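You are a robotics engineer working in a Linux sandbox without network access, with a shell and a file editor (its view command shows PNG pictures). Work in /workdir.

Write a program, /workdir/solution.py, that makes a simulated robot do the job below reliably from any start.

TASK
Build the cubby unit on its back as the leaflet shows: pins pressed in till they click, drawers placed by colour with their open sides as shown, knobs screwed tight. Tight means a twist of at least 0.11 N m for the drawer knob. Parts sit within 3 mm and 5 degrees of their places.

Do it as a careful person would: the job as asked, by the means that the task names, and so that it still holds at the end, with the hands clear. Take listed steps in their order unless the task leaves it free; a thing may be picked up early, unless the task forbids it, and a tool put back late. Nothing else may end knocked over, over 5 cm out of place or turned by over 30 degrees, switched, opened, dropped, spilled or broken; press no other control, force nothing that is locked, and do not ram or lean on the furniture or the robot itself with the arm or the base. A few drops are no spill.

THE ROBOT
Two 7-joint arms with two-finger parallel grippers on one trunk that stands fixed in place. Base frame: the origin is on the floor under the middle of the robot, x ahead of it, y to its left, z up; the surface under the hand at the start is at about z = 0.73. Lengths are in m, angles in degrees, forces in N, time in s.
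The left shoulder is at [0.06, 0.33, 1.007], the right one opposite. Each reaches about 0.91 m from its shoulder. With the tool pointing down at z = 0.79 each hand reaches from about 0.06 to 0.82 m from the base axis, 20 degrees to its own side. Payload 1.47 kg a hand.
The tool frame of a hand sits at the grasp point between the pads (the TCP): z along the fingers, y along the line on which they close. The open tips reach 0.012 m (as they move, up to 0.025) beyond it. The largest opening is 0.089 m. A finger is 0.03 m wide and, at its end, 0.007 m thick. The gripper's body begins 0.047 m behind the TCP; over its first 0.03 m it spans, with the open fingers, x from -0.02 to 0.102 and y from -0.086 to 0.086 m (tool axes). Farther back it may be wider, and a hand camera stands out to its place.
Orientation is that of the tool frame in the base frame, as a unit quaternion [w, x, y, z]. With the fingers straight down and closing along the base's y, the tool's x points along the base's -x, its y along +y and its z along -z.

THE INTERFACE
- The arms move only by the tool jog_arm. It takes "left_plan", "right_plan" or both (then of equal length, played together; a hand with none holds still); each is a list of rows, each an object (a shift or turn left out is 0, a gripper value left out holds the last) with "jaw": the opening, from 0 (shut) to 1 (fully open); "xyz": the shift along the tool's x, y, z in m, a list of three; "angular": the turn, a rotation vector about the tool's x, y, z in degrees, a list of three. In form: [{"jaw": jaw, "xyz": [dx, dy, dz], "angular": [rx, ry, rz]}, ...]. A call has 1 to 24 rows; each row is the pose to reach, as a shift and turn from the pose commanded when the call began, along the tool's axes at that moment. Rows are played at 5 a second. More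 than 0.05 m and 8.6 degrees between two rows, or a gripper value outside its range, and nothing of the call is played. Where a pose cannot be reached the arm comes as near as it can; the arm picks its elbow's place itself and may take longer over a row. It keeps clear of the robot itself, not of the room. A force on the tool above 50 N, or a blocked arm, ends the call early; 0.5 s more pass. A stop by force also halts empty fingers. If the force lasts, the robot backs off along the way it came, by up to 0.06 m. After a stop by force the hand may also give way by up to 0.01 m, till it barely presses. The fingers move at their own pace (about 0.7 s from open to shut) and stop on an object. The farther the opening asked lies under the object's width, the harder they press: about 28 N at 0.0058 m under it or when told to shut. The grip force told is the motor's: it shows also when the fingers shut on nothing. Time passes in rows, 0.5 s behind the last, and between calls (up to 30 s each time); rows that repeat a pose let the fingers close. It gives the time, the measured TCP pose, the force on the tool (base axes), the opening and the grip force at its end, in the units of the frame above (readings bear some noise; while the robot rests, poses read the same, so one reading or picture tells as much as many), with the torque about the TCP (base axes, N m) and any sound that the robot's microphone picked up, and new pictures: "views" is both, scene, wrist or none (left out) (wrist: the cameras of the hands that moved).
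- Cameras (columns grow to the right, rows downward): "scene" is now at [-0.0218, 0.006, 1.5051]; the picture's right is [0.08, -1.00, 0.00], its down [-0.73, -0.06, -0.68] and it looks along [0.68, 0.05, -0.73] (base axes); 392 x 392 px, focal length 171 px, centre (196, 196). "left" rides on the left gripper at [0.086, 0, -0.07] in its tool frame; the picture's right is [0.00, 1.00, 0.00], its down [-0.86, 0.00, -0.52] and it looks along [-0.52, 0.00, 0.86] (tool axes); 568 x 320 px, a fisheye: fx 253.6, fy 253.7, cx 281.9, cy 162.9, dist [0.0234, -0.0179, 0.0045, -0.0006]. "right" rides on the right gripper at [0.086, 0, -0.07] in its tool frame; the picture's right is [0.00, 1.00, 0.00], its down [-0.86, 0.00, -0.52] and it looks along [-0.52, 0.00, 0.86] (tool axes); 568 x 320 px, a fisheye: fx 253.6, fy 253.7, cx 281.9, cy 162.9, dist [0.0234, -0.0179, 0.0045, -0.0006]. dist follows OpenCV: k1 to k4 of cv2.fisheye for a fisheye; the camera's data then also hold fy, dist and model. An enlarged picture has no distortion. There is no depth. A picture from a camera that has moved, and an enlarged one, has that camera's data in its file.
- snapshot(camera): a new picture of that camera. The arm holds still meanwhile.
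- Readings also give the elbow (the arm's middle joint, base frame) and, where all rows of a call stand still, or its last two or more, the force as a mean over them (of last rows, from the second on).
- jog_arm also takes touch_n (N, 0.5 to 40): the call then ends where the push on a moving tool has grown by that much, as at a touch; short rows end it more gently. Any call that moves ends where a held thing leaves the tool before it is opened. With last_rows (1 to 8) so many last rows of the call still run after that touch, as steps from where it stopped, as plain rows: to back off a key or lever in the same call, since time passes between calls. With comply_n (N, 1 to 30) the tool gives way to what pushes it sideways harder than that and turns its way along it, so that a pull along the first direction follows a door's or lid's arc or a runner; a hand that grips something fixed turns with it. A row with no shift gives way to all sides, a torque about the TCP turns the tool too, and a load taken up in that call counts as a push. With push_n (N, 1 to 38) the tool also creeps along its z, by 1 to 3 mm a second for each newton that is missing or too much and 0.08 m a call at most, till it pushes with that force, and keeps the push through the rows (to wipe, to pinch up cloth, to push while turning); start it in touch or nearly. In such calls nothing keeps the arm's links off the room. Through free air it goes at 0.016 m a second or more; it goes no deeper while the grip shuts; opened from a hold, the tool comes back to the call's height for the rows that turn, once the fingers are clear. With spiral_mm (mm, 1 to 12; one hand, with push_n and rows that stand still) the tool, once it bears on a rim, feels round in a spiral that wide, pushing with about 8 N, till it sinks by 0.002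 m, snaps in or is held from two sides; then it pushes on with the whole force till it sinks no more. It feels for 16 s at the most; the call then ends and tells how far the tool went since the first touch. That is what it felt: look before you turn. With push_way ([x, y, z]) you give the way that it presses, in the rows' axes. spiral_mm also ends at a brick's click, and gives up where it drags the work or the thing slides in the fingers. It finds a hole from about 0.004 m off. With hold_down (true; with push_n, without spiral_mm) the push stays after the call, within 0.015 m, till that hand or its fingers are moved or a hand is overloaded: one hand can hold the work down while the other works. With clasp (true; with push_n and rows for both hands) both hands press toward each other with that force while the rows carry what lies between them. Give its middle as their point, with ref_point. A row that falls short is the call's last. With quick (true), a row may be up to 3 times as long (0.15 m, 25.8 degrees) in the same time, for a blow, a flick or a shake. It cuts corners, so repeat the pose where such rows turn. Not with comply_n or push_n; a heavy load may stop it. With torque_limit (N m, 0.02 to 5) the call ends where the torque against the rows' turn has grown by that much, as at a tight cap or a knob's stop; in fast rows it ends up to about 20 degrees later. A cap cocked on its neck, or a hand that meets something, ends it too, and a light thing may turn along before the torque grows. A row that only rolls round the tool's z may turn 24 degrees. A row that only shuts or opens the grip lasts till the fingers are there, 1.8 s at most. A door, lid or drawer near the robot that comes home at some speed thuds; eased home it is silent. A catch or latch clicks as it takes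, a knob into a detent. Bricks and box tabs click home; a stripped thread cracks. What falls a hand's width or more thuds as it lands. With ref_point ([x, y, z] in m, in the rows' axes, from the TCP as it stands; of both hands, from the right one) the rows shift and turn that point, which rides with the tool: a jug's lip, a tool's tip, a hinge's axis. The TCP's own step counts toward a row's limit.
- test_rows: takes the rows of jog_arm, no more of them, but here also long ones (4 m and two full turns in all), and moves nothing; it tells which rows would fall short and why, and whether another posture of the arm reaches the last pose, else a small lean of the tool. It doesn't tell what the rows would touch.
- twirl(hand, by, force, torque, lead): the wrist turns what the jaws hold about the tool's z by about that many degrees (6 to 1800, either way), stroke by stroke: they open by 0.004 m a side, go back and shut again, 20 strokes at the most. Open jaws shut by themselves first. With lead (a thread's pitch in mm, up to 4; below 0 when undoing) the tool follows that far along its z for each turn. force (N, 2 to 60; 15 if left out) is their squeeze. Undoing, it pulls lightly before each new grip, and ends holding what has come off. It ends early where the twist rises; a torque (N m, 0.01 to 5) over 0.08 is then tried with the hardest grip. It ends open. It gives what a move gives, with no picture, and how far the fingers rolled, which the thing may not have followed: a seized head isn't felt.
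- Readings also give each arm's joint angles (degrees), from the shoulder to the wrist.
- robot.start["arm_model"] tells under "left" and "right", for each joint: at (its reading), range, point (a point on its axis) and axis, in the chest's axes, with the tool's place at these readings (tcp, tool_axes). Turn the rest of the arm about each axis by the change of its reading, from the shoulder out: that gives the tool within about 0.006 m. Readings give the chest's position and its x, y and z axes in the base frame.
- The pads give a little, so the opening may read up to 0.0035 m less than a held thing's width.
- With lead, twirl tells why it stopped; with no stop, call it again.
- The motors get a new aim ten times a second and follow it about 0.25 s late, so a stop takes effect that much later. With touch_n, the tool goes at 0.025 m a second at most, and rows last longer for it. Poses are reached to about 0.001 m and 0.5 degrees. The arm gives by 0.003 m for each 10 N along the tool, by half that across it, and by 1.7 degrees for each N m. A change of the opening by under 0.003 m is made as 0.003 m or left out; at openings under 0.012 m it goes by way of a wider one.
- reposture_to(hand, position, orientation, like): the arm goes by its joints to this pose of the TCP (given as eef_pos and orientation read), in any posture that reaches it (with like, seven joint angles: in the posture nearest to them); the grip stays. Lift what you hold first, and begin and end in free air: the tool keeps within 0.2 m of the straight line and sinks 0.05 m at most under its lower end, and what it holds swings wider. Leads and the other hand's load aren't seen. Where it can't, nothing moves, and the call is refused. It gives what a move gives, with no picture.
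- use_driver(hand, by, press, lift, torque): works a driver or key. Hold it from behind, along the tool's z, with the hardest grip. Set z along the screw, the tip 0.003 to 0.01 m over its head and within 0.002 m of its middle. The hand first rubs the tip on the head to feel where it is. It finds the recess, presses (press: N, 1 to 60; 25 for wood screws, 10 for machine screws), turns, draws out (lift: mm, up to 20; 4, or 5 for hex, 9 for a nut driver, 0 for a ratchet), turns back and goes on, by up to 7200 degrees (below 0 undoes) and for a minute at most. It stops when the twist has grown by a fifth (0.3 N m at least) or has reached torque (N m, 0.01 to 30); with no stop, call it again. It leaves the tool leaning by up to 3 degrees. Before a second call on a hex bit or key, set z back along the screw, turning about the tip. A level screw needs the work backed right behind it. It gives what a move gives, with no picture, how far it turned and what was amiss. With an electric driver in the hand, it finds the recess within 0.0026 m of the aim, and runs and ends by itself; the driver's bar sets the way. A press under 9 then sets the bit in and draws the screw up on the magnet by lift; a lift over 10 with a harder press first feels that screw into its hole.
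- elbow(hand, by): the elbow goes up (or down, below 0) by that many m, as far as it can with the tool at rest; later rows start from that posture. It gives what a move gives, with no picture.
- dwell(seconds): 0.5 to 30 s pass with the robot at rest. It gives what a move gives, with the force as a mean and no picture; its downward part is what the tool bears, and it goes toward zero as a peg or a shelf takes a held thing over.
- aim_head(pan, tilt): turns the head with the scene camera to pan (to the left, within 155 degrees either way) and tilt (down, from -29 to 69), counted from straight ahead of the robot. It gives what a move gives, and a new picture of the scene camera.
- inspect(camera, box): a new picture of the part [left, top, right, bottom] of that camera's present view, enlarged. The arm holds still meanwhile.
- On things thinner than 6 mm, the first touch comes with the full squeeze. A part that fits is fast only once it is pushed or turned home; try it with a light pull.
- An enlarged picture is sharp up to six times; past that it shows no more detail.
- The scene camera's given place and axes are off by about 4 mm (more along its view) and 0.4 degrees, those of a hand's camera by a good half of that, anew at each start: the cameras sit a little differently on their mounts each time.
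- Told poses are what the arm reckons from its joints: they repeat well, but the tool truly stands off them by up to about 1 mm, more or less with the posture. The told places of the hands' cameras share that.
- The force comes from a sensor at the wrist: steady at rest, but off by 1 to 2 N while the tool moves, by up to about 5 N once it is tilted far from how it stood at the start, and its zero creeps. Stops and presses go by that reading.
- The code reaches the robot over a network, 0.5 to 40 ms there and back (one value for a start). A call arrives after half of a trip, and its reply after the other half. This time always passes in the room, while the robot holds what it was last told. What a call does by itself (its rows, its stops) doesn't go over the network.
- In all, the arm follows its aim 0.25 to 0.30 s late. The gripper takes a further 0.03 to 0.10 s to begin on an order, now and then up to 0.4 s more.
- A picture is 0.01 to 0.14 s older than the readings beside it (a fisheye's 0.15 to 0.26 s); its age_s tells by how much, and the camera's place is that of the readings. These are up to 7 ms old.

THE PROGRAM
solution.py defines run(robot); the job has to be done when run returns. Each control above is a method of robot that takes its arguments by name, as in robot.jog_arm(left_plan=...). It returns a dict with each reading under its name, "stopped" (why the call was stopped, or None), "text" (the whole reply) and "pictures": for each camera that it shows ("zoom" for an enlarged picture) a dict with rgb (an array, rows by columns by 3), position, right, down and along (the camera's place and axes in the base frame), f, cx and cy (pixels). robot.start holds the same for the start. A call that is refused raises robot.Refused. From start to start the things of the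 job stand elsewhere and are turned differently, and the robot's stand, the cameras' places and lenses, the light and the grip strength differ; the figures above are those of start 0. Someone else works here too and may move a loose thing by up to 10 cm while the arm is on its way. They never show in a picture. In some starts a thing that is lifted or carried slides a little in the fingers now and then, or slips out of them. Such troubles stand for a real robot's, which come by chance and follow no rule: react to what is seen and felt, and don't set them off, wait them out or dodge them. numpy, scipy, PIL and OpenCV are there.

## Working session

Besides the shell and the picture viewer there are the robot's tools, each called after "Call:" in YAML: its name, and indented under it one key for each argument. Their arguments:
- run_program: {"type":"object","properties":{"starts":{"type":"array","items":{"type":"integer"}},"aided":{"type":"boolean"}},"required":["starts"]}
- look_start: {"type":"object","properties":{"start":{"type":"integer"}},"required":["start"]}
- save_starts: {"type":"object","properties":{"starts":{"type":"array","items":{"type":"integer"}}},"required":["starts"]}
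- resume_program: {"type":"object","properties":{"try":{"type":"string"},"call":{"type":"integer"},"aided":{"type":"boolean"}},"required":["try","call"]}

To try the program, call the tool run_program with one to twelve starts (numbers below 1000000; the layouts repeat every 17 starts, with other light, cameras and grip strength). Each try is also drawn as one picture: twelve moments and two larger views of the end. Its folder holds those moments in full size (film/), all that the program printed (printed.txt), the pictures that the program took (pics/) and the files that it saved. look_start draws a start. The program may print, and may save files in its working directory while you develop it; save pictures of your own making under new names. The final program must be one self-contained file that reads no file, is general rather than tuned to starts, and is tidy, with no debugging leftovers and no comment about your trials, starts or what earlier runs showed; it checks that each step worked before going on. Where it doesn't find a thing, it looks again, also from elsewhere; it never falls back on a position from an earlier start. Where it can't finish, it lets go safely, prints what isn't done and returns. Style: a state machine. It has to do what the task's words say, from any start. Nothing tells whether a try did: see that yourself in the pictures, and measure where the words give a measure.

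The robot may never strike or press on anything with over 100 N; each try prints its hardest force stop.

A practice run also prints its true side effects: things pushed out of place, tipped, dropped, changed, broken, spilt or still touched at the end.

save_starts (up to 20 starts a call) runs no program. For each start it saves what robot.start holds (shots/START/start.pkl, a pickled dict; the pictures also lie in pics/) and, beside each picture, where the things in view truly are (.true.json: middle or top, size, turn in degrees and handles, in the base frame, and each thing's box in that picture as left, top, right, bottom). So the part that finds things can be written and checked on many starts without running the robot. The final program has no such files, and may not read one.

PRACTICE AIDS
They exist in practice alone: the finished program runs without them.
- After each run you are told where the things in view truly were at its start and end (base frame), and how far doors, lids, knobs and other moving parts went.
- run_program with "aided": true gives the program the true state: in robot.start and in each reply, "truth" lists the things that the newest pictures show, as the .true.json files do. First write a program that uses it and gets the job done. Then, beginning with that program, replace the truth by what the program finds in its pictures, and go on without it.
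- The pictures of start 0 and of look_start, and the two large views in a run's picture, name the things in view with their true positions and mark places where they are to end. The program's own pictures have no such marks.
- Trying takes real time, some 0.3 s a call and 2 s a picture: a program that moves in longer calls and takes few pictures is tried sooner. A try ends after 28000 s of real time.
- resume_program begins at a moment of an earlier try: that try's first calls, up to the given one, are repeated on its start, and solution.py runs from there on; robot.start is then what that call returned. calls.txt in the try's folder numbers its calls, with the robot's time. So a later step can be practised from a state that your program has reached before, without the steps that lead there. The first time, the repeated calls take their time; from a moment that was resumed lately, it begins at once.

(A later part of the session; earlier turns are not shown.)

Call:
run_program:
  starts: [40,41,42,43,44,45,46,47,48,49]
  aided: true

```text
start 40: the program ran to its end; ended at 1491 s after 730 calls; force stops 0; side effects: none; picture: runs/026_start40/film.png
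truly, at the start (base frame, m): side panel middle [0.34, 0.17, 0.781], turned 0.0 degrees; side panel middle [0.4, 0.17, 0.781], turned 0.0 degrees; shelf board middle [0.46, 0.2, 0.777], turned -90.0 degrees; shelf board middle [0.52, 0.2, 0.777], turned -90.0 degrees; shelf board middle [0.58, 0.2, 0.777], turned -90.0 degrees; divider middle [0.33, -0.005, 0.781], turned 0.0 degrees; divider middle [0.33, -0.1, 0.781], turned 0.0 degrees; divider middle [0.33, -0.195, 0.781], turned 0.0 degrees; small red drawer middle [0.607, -0.401, 0.786], turned -56.0 degrees; small yellow drawer middle [0.48, -0.405, 0.786], turned -95.0 degrees; small blue drawer middle [0.57, -0.315, 0.786], turned -100.0 degrees; small green drawer middle [0.499, -0.305, 0.786], turned 83.0 degrees; drawer knob middle [0.42, -0.271, 0.753], turned -26.0 degrees; locking pin middle [0.294, -0.245, 0.766], turned -58.0 degrees; drawer knob middle [0.421, -0.373, 0.753], turned 2.0 degrees; locking pin middle [0.281, -0.365, 0.766], turned -91.0 degrees
truly, at the end (base frame, m): side panel middle [0.49, 0.001, 0.785], turned 90.0 degrees; side panel middle [0.489, -0.199, 0.785], turned -90.0 degrees; shelf board middle [0.425, -0.099, 0.789], turned 90.0 degrees; shelf board middle [0.489, -0.099, 0.789], turned 90.0 degrees; shelf board middle [0.554, -0.099, 0.789], turned -90.0 degrees; divider middle [0.522, -0.066, 0.785], turned -90.0 degrees; divider middle [0.522, -0.133, 0.785], turned -90.0 degrees; divider middle [0.457, -0.132, 0.785], turned -91.0 degrees; small red drawer middle [0.522, -0.032, 0.798], turned -89.0 degrees; small yellow drawer middle [0.522, -0.1, 0.798], turned -90.0 degrees; small blue drawer middle [0.521, -0.166, 0.798], turned -89.0 degrees; small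 green drawer middle [0.457, -0.166, 0.798], turned -92.0 degrees; drawer knob middle [0.522, -0.032, 0.845], turned 157.0 degrees; locking pin middle [0.554, 0.001, 0.812], turned 33.0 degrees; drawer knob middle [0.522, -0.1, 0.845], turned -147.0 degrees; locking pin middle [0.426, 0.001, 0.812], turned 89.0 degrees
done 20 troubles 2

start 41: the program ran to its end; ended at 1509 s after 706 calls; force stops 0; side effects: none; picture: runs/026_start41/film.png
truly, at the start (base frame, m): side panel middle [0.29, 0.27, 0.781], turned 0.0 degrees; side panel middle [0.35, 0.27, 0.781], turned 0.0 degrees; shelf board middle [0.41, 0.3, 0.777], turned -90.0 degrees; shelf board middle [0.47, 0.3, 0.777], turned -90.0 degrees; shelf board middle [0.53, 0.3, 0.777], turned -90.0 degrees; divider middle [0.28, 0.095, 0.781], turned 0.0 degrees; divider middle [0.28, 0.0, 0.781], turned 0.0 degrees; divider middle [0.28, -0.095, 0.781], turned 0.0 degrees; small red drawer middle [0.556, -0.326, 0.786], turned 20.0 degrees; small yellow drawer middle [0.43, -0.305, 0.786], turned -95.0 degrees; small blue drawer middle [0.537, -0.198, 0.786], turned 82.0 degrees; small green drawer middle [0.43, -0.215, 0.786], turned -82.0 degrees; drawer knob middle [0.374, -0.153, 0.753], turned -12.0 degrees; locking pin middle [0.28, -0.161, 0.766], turned 176.0 degrees; drawer knob middle [0.366, -0.236, 0.753], turned 56.0 degrees; locking pin middle [0.209, -0.236, 0.745], turned -80.0 degrees
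truly, at the end (base frame, m): side panel middle [0.44, -0.1, 0.785], turned 90.0 degrees; side panel middle [0.441, 0.1, 0.785], turned 90.0 degrees; shelf board middle [0.376, 0.0, 0.789], turned 90.0 degrees; shelf board middle [0.44, 0.0, 0.789], turned -90.0 degrees; shelf board middle [0.504, -0.001, 0.789], turned -90.0 degrees; divider middle [0.472, -0.034, 0.785], turned 90.0 degrees; divider middle [0.408, -0.033, 0.785], turned 89.0 degrees; divider middle [0.473, 0.033, 0.785], turned -91.0 degrees; small red drawer middle [0.472, 0.066, 0.798], turned -90.0 degrees; small yellow drawer middle [0.472, -0.001, 0.798], turned -91.0 degrees; small blue drawer middle [0.471, -0.068, 0.798], turned -90.0 degrees; small green drawer middle [0.408, -0.066, 0.798], turned -90.0 degrees; drawer knob middle [0.472, 0.066, 0.845], turned 21.0 degrees; locking pin middle [0.504, -0.101, 0.812], turned 175.0 degrees; drawer knob middle [0.472, -0.001, 0.845], turned -160.0 degrees; locking pin middle [0.376, -0.1, 0.812], turned 35.0 degrees
done 20 troubles 1

start 42: the program ran to its end; ended at 1578 s after 741 calls; force stops 0; side effects: none; picture: runs/026_start42/film.png
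truly, at the start (base frame, m): side panel middle [0.34, 0.32, 0.781], turned 0.0 degrees; side panel middle [0.4, 0.32, 0.781], turned 0.0 degrees; shelf board middle [0.46, 0.35, 0.777], turned -90.0 degrees; shelf board middle [0.52, 0.35, 0.777], turned -90.0 degrees; shelf board middle [0.58, 0.35, 0.777], turned -90.0 degrees; divider middle [0.33, 0.145, 0.781], turned 0.0 degrees; divider middle [0.33, 0.05, 0.781], turned 0.0 degrees; divider middle [0.33, -0.045, 0.781], turned 0.0 degrees; small red drawer middle [0.699, -0.239, 0.756], turned 132.0 degrees; small yellow drawer middle [0.538, -0.304, 0.786], turned 65.0 degrees; small blue drawer middle [0.57, -0.165, 0.786], turned -100.0 degrees; small green drawer middle [0.491, -0.123, 0.786], turned 35.0 degrees; drawer knob middle [0.392, -0.127, 0.753], turned -4.0 degrees; locking pin middle [0.345, -0.122, 0.766], turned 92.0 degrees; drawer knob middle [0.445, -0.196, 0.753], turned -21.0 degrees; locking pin middle [0.283, -0.176, 0.766], turned 119.0 degrees
truly, at the end (base frame, m): side panel middle [0.491, 0.15, 0.785], turned 90.0 degrees; side panel middle [0.491, -0.05, 0.785], turned 90.0 degrees; shelf board middle [0.555, 0.05, 0.789], turned 90.0 degrees; shelf board middle [0.49, 0.05, 0.789], turned -90.0 degrees; shelf board middle [0.427, 0.05, 0.789], turned -90.0 degrees; divider middle [0.458, 0.017, 0.785], turned 90.0 degrees; divider middle [0.523, 0.017, 0.785], turned 89.0 degrees; divider middle [0.523, 0.083, 0.785], turned 90.0 degrees; small red drawer middle [0.523, 0.117, 0.798], turned -88.0 degrees; small yellow drawer middle [0.522, 0.049, 0.798], turned -89.0 degrees; small blue drawer middle [0.522, -0.017, 0.798], turned -89.0 degrees; small green drawer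 middle [0.458, -0.017, 0.798], turned -90.0 degrees; drawer knob middle [0.523, 0.117, 0.845], turned -1.0 degrees; locking pin middle [0.427, 0.15, 0.812], turned -119.0 degrees; drawer knob middle [0.522, 0.049, 0.845], turned 159.0 degrees; locking pin middle [0.555, 0.15, 0.812], turned -149.0 degrees
done 20 troubles 1

start 43: the program ran to its end; ended at 1493 s after 724 calls; force stops 0; side effects: none; picture: runs/026_start43/film.png
truly, at the start (base frame, m): side panel middle [0.34, 0.17, 0.781], turned 0.0 degrees; side panel middle [0.4, 0.17, 0.781], turned 0.0 degrees; shelf board middle [0.46, 0.2, 0.777], turned -90.0 degrees; shelf board middle [0.52, 0.2, 0.777], turned -90.0 degrees; shelf board middle [0.58, 0.2, 0.777], turned -90.0 degrees; divider middle [0.33, -0.005, 0.781], turned 0.0 degrees; divider middle [0.33, -0.1, 0.781], turned 0.0 degrees; divider middle [0.33, -0.195, 0.781], turned 0.0 degrees; small red drawer middle [0.584, -0.435, 0.786], turned 150.0 degrees; small yellow drawer middle [0.479, -0.477, 0.786], turned -66.0 degrees; small blue drawer middle [0.57, -0.315, 0.786], turned -100.0 degrees; small green drawer middle [0.48, -0.315, 0.786], turned -82.0 degrees; drawer knob middle [0.395, -0.295, 0.753], turned -90.0 degrees; locking pin middle [0.302, -0.265, 0.766], turned -56.0 degrees; drawer knob middle [0.395, -0.351, 0.753], turned -90.0 degrees; locking pin middle [0.271, -0.353, 0.766], turned 10.0 degrees
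truly, at the end (base frame, m): side panel middle [0.49, -0.199, 0.785], turned -90.0 degrees; side panel middle [0.491, 0.001, 0.785], turned 90.0 degrees; shelf board middle [0.49, -0.099, 0.789], turned -90.0 degrees; shelf board middle [0.427, -0.099, 0.789], turned -90.0 degrees; shelf board middle [0.555, -0.099, 0.789], turned 90.0 degrees; divider middle [0.523, -0.066, 0.785], turned 90.0 degrees; divider middle [0.523, -0.133, 0.785], turned -91.0 degrees; divider middle [0.458, -0.132, 0.785], turned -90.0 degrees; small red drawer middle [0.523, -0.033, 0.798], turned -90.0 degrees; small yellow drawer middle [0.522, -0.099, 0.798], turned -91.0 degrees; small blue drawer middle [0.523, -0.166, 0.798], turned -91.0 degrees; small green drawer middle [0.458, -0.166, 0.798], turned -90.0 degrees; drawer knob middle [0.523, -0.033, 0.845], turned 91.0 degrees; locking pin middle [0.427, 0.001, 0.812], turned 95.0 degrees; drawer knob middle [0.522, -0.099, 0.845], turned 93.0 degrees; locking pin middle [0.554, -0.199, 0.812], turned -109.0 degrees
done 20 troubles 2

start 44: the program ran to its end; ended at 453 s after 307 calls; force stops 0; side effects: none; picture: runs/026_start44/film.png
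truly, at the start (base frame, m): side panel middle [0.44, 0.22, 0.781], turned 0.0 degrees; side panel middle [0.5, 0.22, 0.781], turned 0.0 degrees; shelf board middle [0.56, 0.25, 0.777], turned -90.0 degrees; shelf board middle [0.62, 0.25, 0.777], turned -90.0 degrees; shelf board middle [0.68, 0.25, 0.777], turned -90.0 degrees; divider middle [0.43, 0.045, 0.781], turned 0.0 degrees; divider middle [0.43, -0.05, 0.781], turned 0.0 degrees; divider middle [0.43, -0.145, 0.781], turned 0.0 degrees; small red drawer middle [0.677, -0.384, 0.786], turned 18.0 degrees; small yellow drawer middle [0.562, -0.394, 0.786], turned 83.0 degrees; small blue drawer middle [0.706, -0.232, 0.786], turned 16.0 degrees; small green drawer middle [0.549, -0.257, 0.786], turned 177.0 degrees; drawer knob middle [0.469, -0.163, 0.753], turned -62.0 degrees; locking pin middle [0.399, -0.153, 0.766], turned -155.0 degrees; drawer knob middle [0.47, -0.32, 0.753], turned -93.0 degrees; locking pin middle [0.408, -0.287, 0.766], turned 24.0 degrees
truly, at the end (base frame, m): side panel middle [0.408, 0.22, 0.763], turned 179.0 degrees; side panel middle [0.591, -0.149, 0.785], turned -90.0 degrees; shelf board middle [0.56, 0.25, 0.777], turned -90.0 degrees; shelf board middle [0.62, 0.25, 0.777], turned -90.0 degrees; shelf board middle [0.68, 0.25, 0.777], turned -90.0 degrees; divider middle [0.43, 0.045, 0.781], turned 0.0 degrees; divider middle [0.43, -0.05, 0.781], turned 0.0 degrees; divider middle [0.43, -0.145, 0.781], turned 0.0 degrees; small red drawer middle [0.677, -0.384, 0.786], turned 18.0 degrees; small yellow drawer middle [0.562, -0.394, 0.786], turned 82.0 degrees; small blue drawer middle [0.706, -0.232, 0.786], turned 16.0 degrees; small green drawer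 middle [0.549, -0.257, 0.786], turned 177.0 degrees; drawer knob middle [0.469, -0.163, 0.753], turned -62.0 degrees; locking pin middle [0.399, -0.153, 0.766], turned -155.0 degrees; drawer knob middle [0.47, -0.32, 0.753], turned -93.0 degrees; locking pin middle [0.408, -0.287, 0.766], turned 24.0 degrees
done 1 troubles 12

start 45: the program ran to its end; ended at 1530 s after 723 calls; force stops 0; side effects: none; picture: runs/026_start45/film.png
truly, at the start (base frame, m): side panel middle [0.44, 0.27, 0.781], turned 0.0 degrees; side panel middle [0.5, 0.27, 0.781], turned 0.0 degrees; shelf board middle [0.56, 0.3, 0.777], turned -90.0 degrees; shelf board middle [0.62, 0.3, 0.777], turned -90.0 degrees; shelf board middle [0.68, 0.3, 0.777], turned -90.0 degrees; divider middle [0.43, 0.095, 0.781], turned 0.0 degrees; divider middle [0.43, 0.0, 0.781], turned 0.0 degrees; divider middle [0.43, -0.095, 0.781], turned 0.0 degrees; small red drawer middle [0.799, -0.304, 0.756], turned -123.0 degrees; small yellow drawer middle [0.567, -0.305, 0.786], turned 106.0 degrees; small blue drawer middle [0.634, -0.172, 0.786], turned -70.0 degrees; small green drawer middle [0.553, -0.218, 0.786], turned -106.0 degrees; drawer knob middle [0.495, -0.195, 0.753], turned -90.0 degrees; locking pin middle [0.457, -0.183, 0.766], turned -157.0 degrees; drawer knob middle [0.495, -0.251, 0.753], turned -90.0 degrees; locking pin middle [0.43, -0.243, 0.77], turned -90.0 degrees
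truly, at the end (base frame, m): side panel middle [0.59, -0.1, 0.785], turned 90.0 degrees; side panel middle [0.591, 0.1, 0.785], turned 90.0 degrees; shelf board middle [0.59, 0.0, 0.789], turned -90.0 degrees; shelf board middle [0.655, 0.0, 0.789], turned -90.0 degrees; shelf board middle [0.527, 0.0, 0.789], turned -90.0 degrees; divider middle [0.623, 0.033, 0.785], turned 89.0 degrees; divider middle [0.559, -0.033, 0.785], turned 90.0 degrees; divider middle [0.623, -0.033, 0.785], turned -90.0 degrees; small red drawer middle [0.623, 0.066, 0.798], turned -89.0 degrees; small yellow drawer middle [0.623, -0.001, 0.798], turned -90.0 degrees; small blue drawer middle [0.623, -0.067, 0.798], turned -90.0 degrees; small green drawer middle [0.558, -0.065, 0.798], turned -89.0 degrees; drawer knob middle [0.623, 0.066, 0.845], turned -89.0 degrees; locking pin middle [0.526, -0.1, 0.812], turned -157.0 degrees; drawer knob middle [0.623, -0.001, 0.845], turned -90.0 degrees; locking pin middle [0.654, -0.1, 0.812], turned 0.0 degrees
done 20 troubles 1

start 46: the program ran to its end; ended at 741 s after 526 calls; force stops 0; side effects: none; picture: runs/026_start46/film.png
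truly, at the start (base frame, m): side panel middle [0.39, 0.22, 0.781], turned 0.0 degrees; side panel middle [0.45, 0.22, 0.781], turned 0.0 degrees; shelf board middle [0.51, 0.25, 0.777], turned -90.0 degrees; shelf board middle [0.57, 0.25, 0.777], turned -90.0 degrees; shelf board middle [0.63, 0.25, 0.777], turned -90.0 degrees; divider middle [0.38, 0.045, 0.781], turned 0.0 degrees; divider middle [0.38, -0.05, 0.781], turned 0.0 degrees; divider middle [0.38, -0.145, 0.781], turned 0.0 degrees; small red drawer middle [0.603, -0.363, 0.786], turned -178.0 degrees; small yellow drawer middle [0.53, -0.355, 0.786], turned -95.0 degrees; small blue drawer middle [0.619, -0.214, 0.786], turned 2.0 degrees; small green drawer middle [0.536, -0.244, 0.786], turned -146.0 degrees; drawer knob middle [0.445, -0.245, 0.753], turned -90.0 degrees; locking pin middle [0.428, -0.175, 0.766], turned 177.0 degrees; drawer knob middle [0.459, -0.283, 0.753], turned 83.0 degrees; locking pin middle [0.344, -0.303, 0.766], turned -121.0 degrees
truly, at the end (base frame, m): side panel middle [0.541, -0.15, 0.785], turned -90.0 degrees; side panel middle [0.541, 0.05, 0.785], turned 90.0 degrees; shelf board middle [0.605, -0.05, 0.789], turned 90.0 degrees; shelf board middle [0.541, -0.05, 0.789], turned -90.0 degrees; shelf board middle [0.477, -0.049, 0.789], turned -90.0 degrees; divider middle [0.573, -0.083, 0.785], turned -90.0 degrees; divider middle [0.509, -0.083, 0.785], turned -90.0 degrees; divider middle [0.573, -0.017, 0.785], turned -90.0 degrees; small red drawer middle [0.603, -0.363, 0.786], turned -178.0 degrees; small yellow drawer middle [0.53, -0.355, 0.786], turned -95.0 degrees; small blue drawer middle [0.619, -0.214, 0.786], turned 2.0 degrees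; small green drawer middle [0.519, -0.269, 0.786], turned -145.0 degrees; drawer knob middle [0.445, -0.245, 0.753], turned -90.0 degrees; locking pin middle [0.605, -0.15, 0.812], turned 146.0 degrees; drawer knob middle [0.459, -0.283, 0.753], turned 83.0 degrees; locking pin middle [0.477, 0.05, 0.812], turned -31.0 degrees
done 12 troubles 1

start 47: the program ran to its end; ended at 1524 s after 695 calls; force stops 0; side effects: none; picture: runs/026_start47/film.png
truly, at the start (base frame, m): side panel middle [0.44, 0.22, 0.781], turned 0.0 degrees; side panel middle [0.5, 0.22, 0.781], turned 0.0 degrees; shelf board middle [0.56, 0.25, 0.777], turned -90.0 degrees; shelf board middle [0.62, 0.25, 0.777], turned -90.0 degrees; shelf board middle [0.68, 0.25, 0.777], turned -90.0 degrees; divider middle [0.43, 0.045, 0.781], turned 0.0 degrees; divider middle [0.43, -0.05, 0.781], turned 0.0 degrees; divider middle [0.43, -0.145, 0.781], turned 0.0 degrees; small red drawer middle [0.655, -0.372, 0.786], turned 7.0 degrees; small yellow drawer middle [0.58, -0.355, 0.786], turned -95.0 degrees; small blue drawer middle [0.691, -0.259, 0.786], turned 119.0 degrees; small green drawer middle [0.58, -0.265, 0.786], turned -82.0 degrees; drawer knob middle [0.508, -0.216, 0.753], turned -75.0 degrees; locking pin middle [0.446, -0.212, 0.766], turned 99.0 degrees; drawer knob middle [0.516, -0.303, 0.753], turned 0.0 degrees; locking pin middle [0.364, -0.273, 0.766], turned -1.0 degrees
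truly, at the end (base frame, m): side panel middle [0.591, 0.051, 0.785], turned 90.0 degrees; side panel middle [0.59, -0.149, 0.785], turned -90.0 degrees; shelf board middle [0.655, -0.049, 0.789], turned -90.0 degrees; shelf board middle [0.526, -0.049, 0.789], turned -90.0 degrees; shelf board middle [0.59, -0.049, 0.789], turned 90.0 degrees; divider middle [0.623, -0.016, 0.785], turned -90.0 degrees; divider middle [0.558, -0.082, 0.785], turned -90.0 degrees; divider middle [0.623, -0.083, 0.785], turned -90.0 degrees; small red drawer middle [0.622, 0.018, 0.798], turned -89.0 degrees; small yellow drawer middle [0.622, -0.049, 0.798], turned -90.0 degrees; small blue drawer middle [0.622, -0.116, 0.798], turned -90.0 degrees; small green drawer middle [0.558, -0.116, 0.798], turned -89.0 degrees; drawer knob middle [0.622, 0.018, 0.845], turned -13.0 degrees; locking pin middle [0.526, -0.149, 0.812], turned 99.0 degrees; drawer knob middle [0.622, -0.049, 0.845], turned 6.0 degrees; locking pin middle [0.527, 0.051, 0.812], turned 88.0 degrees
done 20 troubles 0

start 48: the program ran to its end; ended at 1486 s after 724 calls; force stops 0; side effects: none; picture: runs/026_start48/film.png
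truly, at the start (base frame, m): side panel middle [0.44, 0.22, 0.781], turned 0.0 degrees; side panel middle [0.5, 0.22, 0.781], turned 0.0 degrees; shelf board middle [0.56, 0.25, 0.777], turned -90.0 degrees; shelf board middle [0.62, 0.25, 0.777], turned -90.0 degrees; shelf board middle [0.68, 0.25, 0.777], turned -90.0 degrees; divider middle [0.43, 0.045, 0.781], turned 0.0 degrees; divider middle [0.43, -0.05, 0.781], turned 0.0 degrees; divider middle [0.43, -0.145, 0.781], turned 0.0 degrees; small red drawer middle [0.784, -0.398, 0.756], turned -28.0 degrees; small yellow drawer middle [0.564, -0.345, 0.786], turned -130.0 degrees; small blue drawer middle [0.656, -0.257, 0.786], turned -127.0 degrees; small green drawer middle [0.577, -0.234, 0.786], turned 4.0 degrees; drawer knob middle [0.462, -0.255, 0.753], turned 58.0 degrees; locking pin middle [0.397, -0.214, 0.766], turned -99.0 degrees; drawer knob middle [0.495, -0.301, 0.753], turned -90.0 degrees; locking pin middle [0.383, -0.3, 0.766], turned 2.0 degrees
truly, at the end (base frame, m): side panel middle [0.589, 0.051, 0.785], turned 90.0 degrees; side panel middle [0.59, -0.149, 0.785], turned -90.0 degrees; shelf board middle [0.526, -0.049, 0.789], turned 90.0 degrees; shelf board middle [0.589, -0.049, 0.789], turned -90.0 degrees; shelf board middle [0.654, -0.049, 0.789], turned 90.0 degrees; divider middle [0.557, -0.083, 0.785], turned -90.0 degrees; divider middle [0.622, -0.083, 0.785], turned -90.0 degrees; divider middle [0.622, -0.016, 0.785], turned -90.0 degrees; small red drawer middle [0.621, 0.018, 0.798], turned -88.0 degrees; small yellow drawer middle [0.622, -0.05, 0.798], turned -90.0 degrees; small blue drawer middle [0.622, -0.116, 0.798], turned -89.0 degrees; small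 green drawer middle [0.558, -0.116, 0.798], turned -89.0 degrees; drawer knob middle [0.622, -0.05, 0.845], turned 150.0 degrees; locking pin middle [0.525, 0.051, 0.812], turned -99.0 degrees; drawer knob middle [0.621, 0.018, 0.845], turned 123.0 degrees; locking pin middle [0.654, -0.149, 0.812], turned 3.0 degrees
done 20 troubles 1

start 49: the program ran to its end; ended at 1567 s after 723 calls; force stops 0; side effects: none; picture: runs/026_start49/film.png
truly, at the start (base frame, m): side panel middle [0.44, 0.22, 0.781], turned 0.0 degrees; side panel middle [0.5, 0.22, 0.781], turned 0.0 degrees; shelf board middle [0.56, 0.25, 0.777], turned -90.0 degrees; shelf board middle [0.62, 0.25, 0.777], turned -90.0 degrees; shelf board middle [0.68, 0.25, 0.777], turned -90.0 degrees; divider middle [0.43, 0.045, 0.781], turned 0.0 degrees; divider middle [0.43, -0.05, 0.781], turned 0.0 degrees; divider middle [0.43, -0.145, 0.781], turned 0.0 degrees; small red drawer middle [0.716, -0.364, 0.786], turned 179.0 degrees; small yellow drawer middle [0.59, -0.397, 0.786], turned 14.0 degrees; small blue drawer middle [0.678, -0.251, 0.786], turned -2.0 degrees; small green drawer middle [0.558, -0.255, 0.786], turned 102.0 degrees; drawer knob middle [0.495, -0.245, 0.753], turned -90.0 degrees; locking pin middle [0.385, -0.233, 0.766], turned -46.0 degrees; drawer knob middle [0.495, -0.301, 0.753], turned -90.0 degrees; locking pin middle [0.378, -0.294, 0.766], turned -54.0 degrees
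truly, at the end (base frame, m): side panel middle [0.59, 0.051, 0.785], turned 90.0 degrees; side panel middle [0.59, -0.149, 0.785], turned -90.0 degrees; shelf board middle [0.59, -0.049, 0.789], turned -90.0 degrees; shelf board middle [0.526, -0.049, 0.789], turned 90.0 degrees; shelf board middle [0.655, -0.049, 0.789], turned -90.0 degrees; divider middle [0.558, -0.082, 0.785], turned -90.0 degrees; divider middle [0.622, -0.016, 0.785], turned -91.0 degrees; divider middle [0.622, -0.083, 0.785], turned -91.0 degrees; small red drawer middle [0.622, 0.017, 0.798], turned -90.0 degrees; small yellow drawer middle [0.622, -0.05, 0.798], turned -90.0 degrees; small blue drawer middle [0.622, -0.116, 0.798], turned -89.0 degrees; small green drawer middle [0.558, -0.115, 0.798], turned -89.0 degrees; drawer knob middle [0.558, -0.115, 0.845], turned 5.0 degrees; locking pin middle [0.654, -0.149, 0.812], turned -17.0 degrees; drawer knob middle [0.622, -0.116, 0.845], turned -89.0 degrees; locking pin middle [0.654, 0.051, 0.812], turned 36.0 degrees
done 20 troubles 1
```

```bash
cd /workdir; for d in $(ls runs | tail -10); do echo $d; grep -E '!! ' runs/$d/log.txt | cut -c1-130; done
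```

```text
026_start40
 597.0 !! PICK: the fingers met something on their way
 626.1 !! PICK: the green drawer is not where it was
1490.9 !! The cubby unit is built.
026_start41
1099.3 !! FIT: the right hand fell short
1508.7 !! The cubby unit is built.
026_start42
 766.9 !! SET_DOWN: the red drawer is held otherwise than planned
1578.1 !! The cubby unit is built.
026_start43
 280.1 !! PICK: the left hand was stopped: stopped in row 3 (left hand): the held thing left the tool; the commanded pose is now t
 553.1 !! FIT: the right hand was stopped: stopped in row 8 (right hand): the held thing left the tool; the commanded pose is now 
1492.8 !! The cubby unit is built.
026_start44
 202.7 !! PICK: the right hand was stopped: stopped in row 3 (right hand): the held thing left the tool; the commanded pose is now
 255.1 !! CHOOSE: there is no side panel that a hand can take
 278.3 !! CHOOSE: there is no side panel that a hand can take
 298.9 !! CHOOSE: there is no side panel that a hand can take
 316.8 !! CHOOSE: there is no side panel that a hand can take
 337.5 !! CHOOSE: there is no side panel that a hand can take
 355.2 !! CHOOSE: there is no side panel that a hand can take
 375.8 !! CHOOSE: there is no side panel that a hand can take
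 393.6 !! CHOOSE: there is no side panel that a hand can take
 414.2 !! CHOOSE: there is no side panel that a hand can take
 432.0 !! CHOOSE: there is no side panel that a hand can take
 452.9 !! CHOOSE: there is no side panel that a hand can take
 452.9 !! Not done: side panel, shelf board, shelf board, shelf board, locking pin, locking pin, locking pin, locking pin, divider
026_start45
 734.6 !! SET_DOWN: the red drawer is held otherwise than planned
1530.5 !! The cubby unit is built.
026_start46
 571.1 !! PICK: the green drawer is not where it was
 740.7 !! Not done: green drawer, blue drawer, yellow drawer, red drawer, knob, knob, knob, knob.
026_start47
1523.6 !! The cubby unit is built.
026_start48
1107.7 !! PICK: the fingers missed the knob
1486.3 !! The cubby unit is built.
026_start49
 322.9 !! PICK: the left hand was stopped: stopped in row 3 (left hand): the held thing left the tool; the commanded pose is now t
1566.9 !! The cubby unit is built.
```

```bash
cd /workdir && ls runs | tail -20 && wc -l parts/*.py && cat lg.sh
```

```text
021_start33
021_start34
022_start20
022_start32
022_start36
022_start37
022_start38
022_start39
024_start33
025_start33
026_start40
026_start41
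026_start42
026_start43
026_start44
026_start45
026_start46
026_start47
026_start48
026_start49
   189 parts/00_head.py
   185 parts/10_shapes.py
   213 parts/20_rig.py
   432 parts/30_vision.py
    34 parts/35_eyes.py
   226 parts/40_world.py
   124 parts/45_plan.py
   590 parts/50_job.py
  1993 total
#!/bin/sh
# lg.sh RUN [from] [to]: short log
grep -v -E 'align|RECOVER|SURVEY|PICK #|FIT #|SET_DOWN #|HAND_OVER #|FASTEN #|reposture_to|test_rows|held thing left the tool \[' runs/$1/log.txt | awk -v a=${2:-140} -v b=${3:-99999} '$1>a && $1<b' | sed -e 's/; the commanded pose.*//' -e 's/ cpu [0-9.]*//' -e 's/  */ /g' | grep -v -E 'confirm .* True 0\.(2[5-9]|[3-9][0-9])>' | cut -c1-${W:-150}
```

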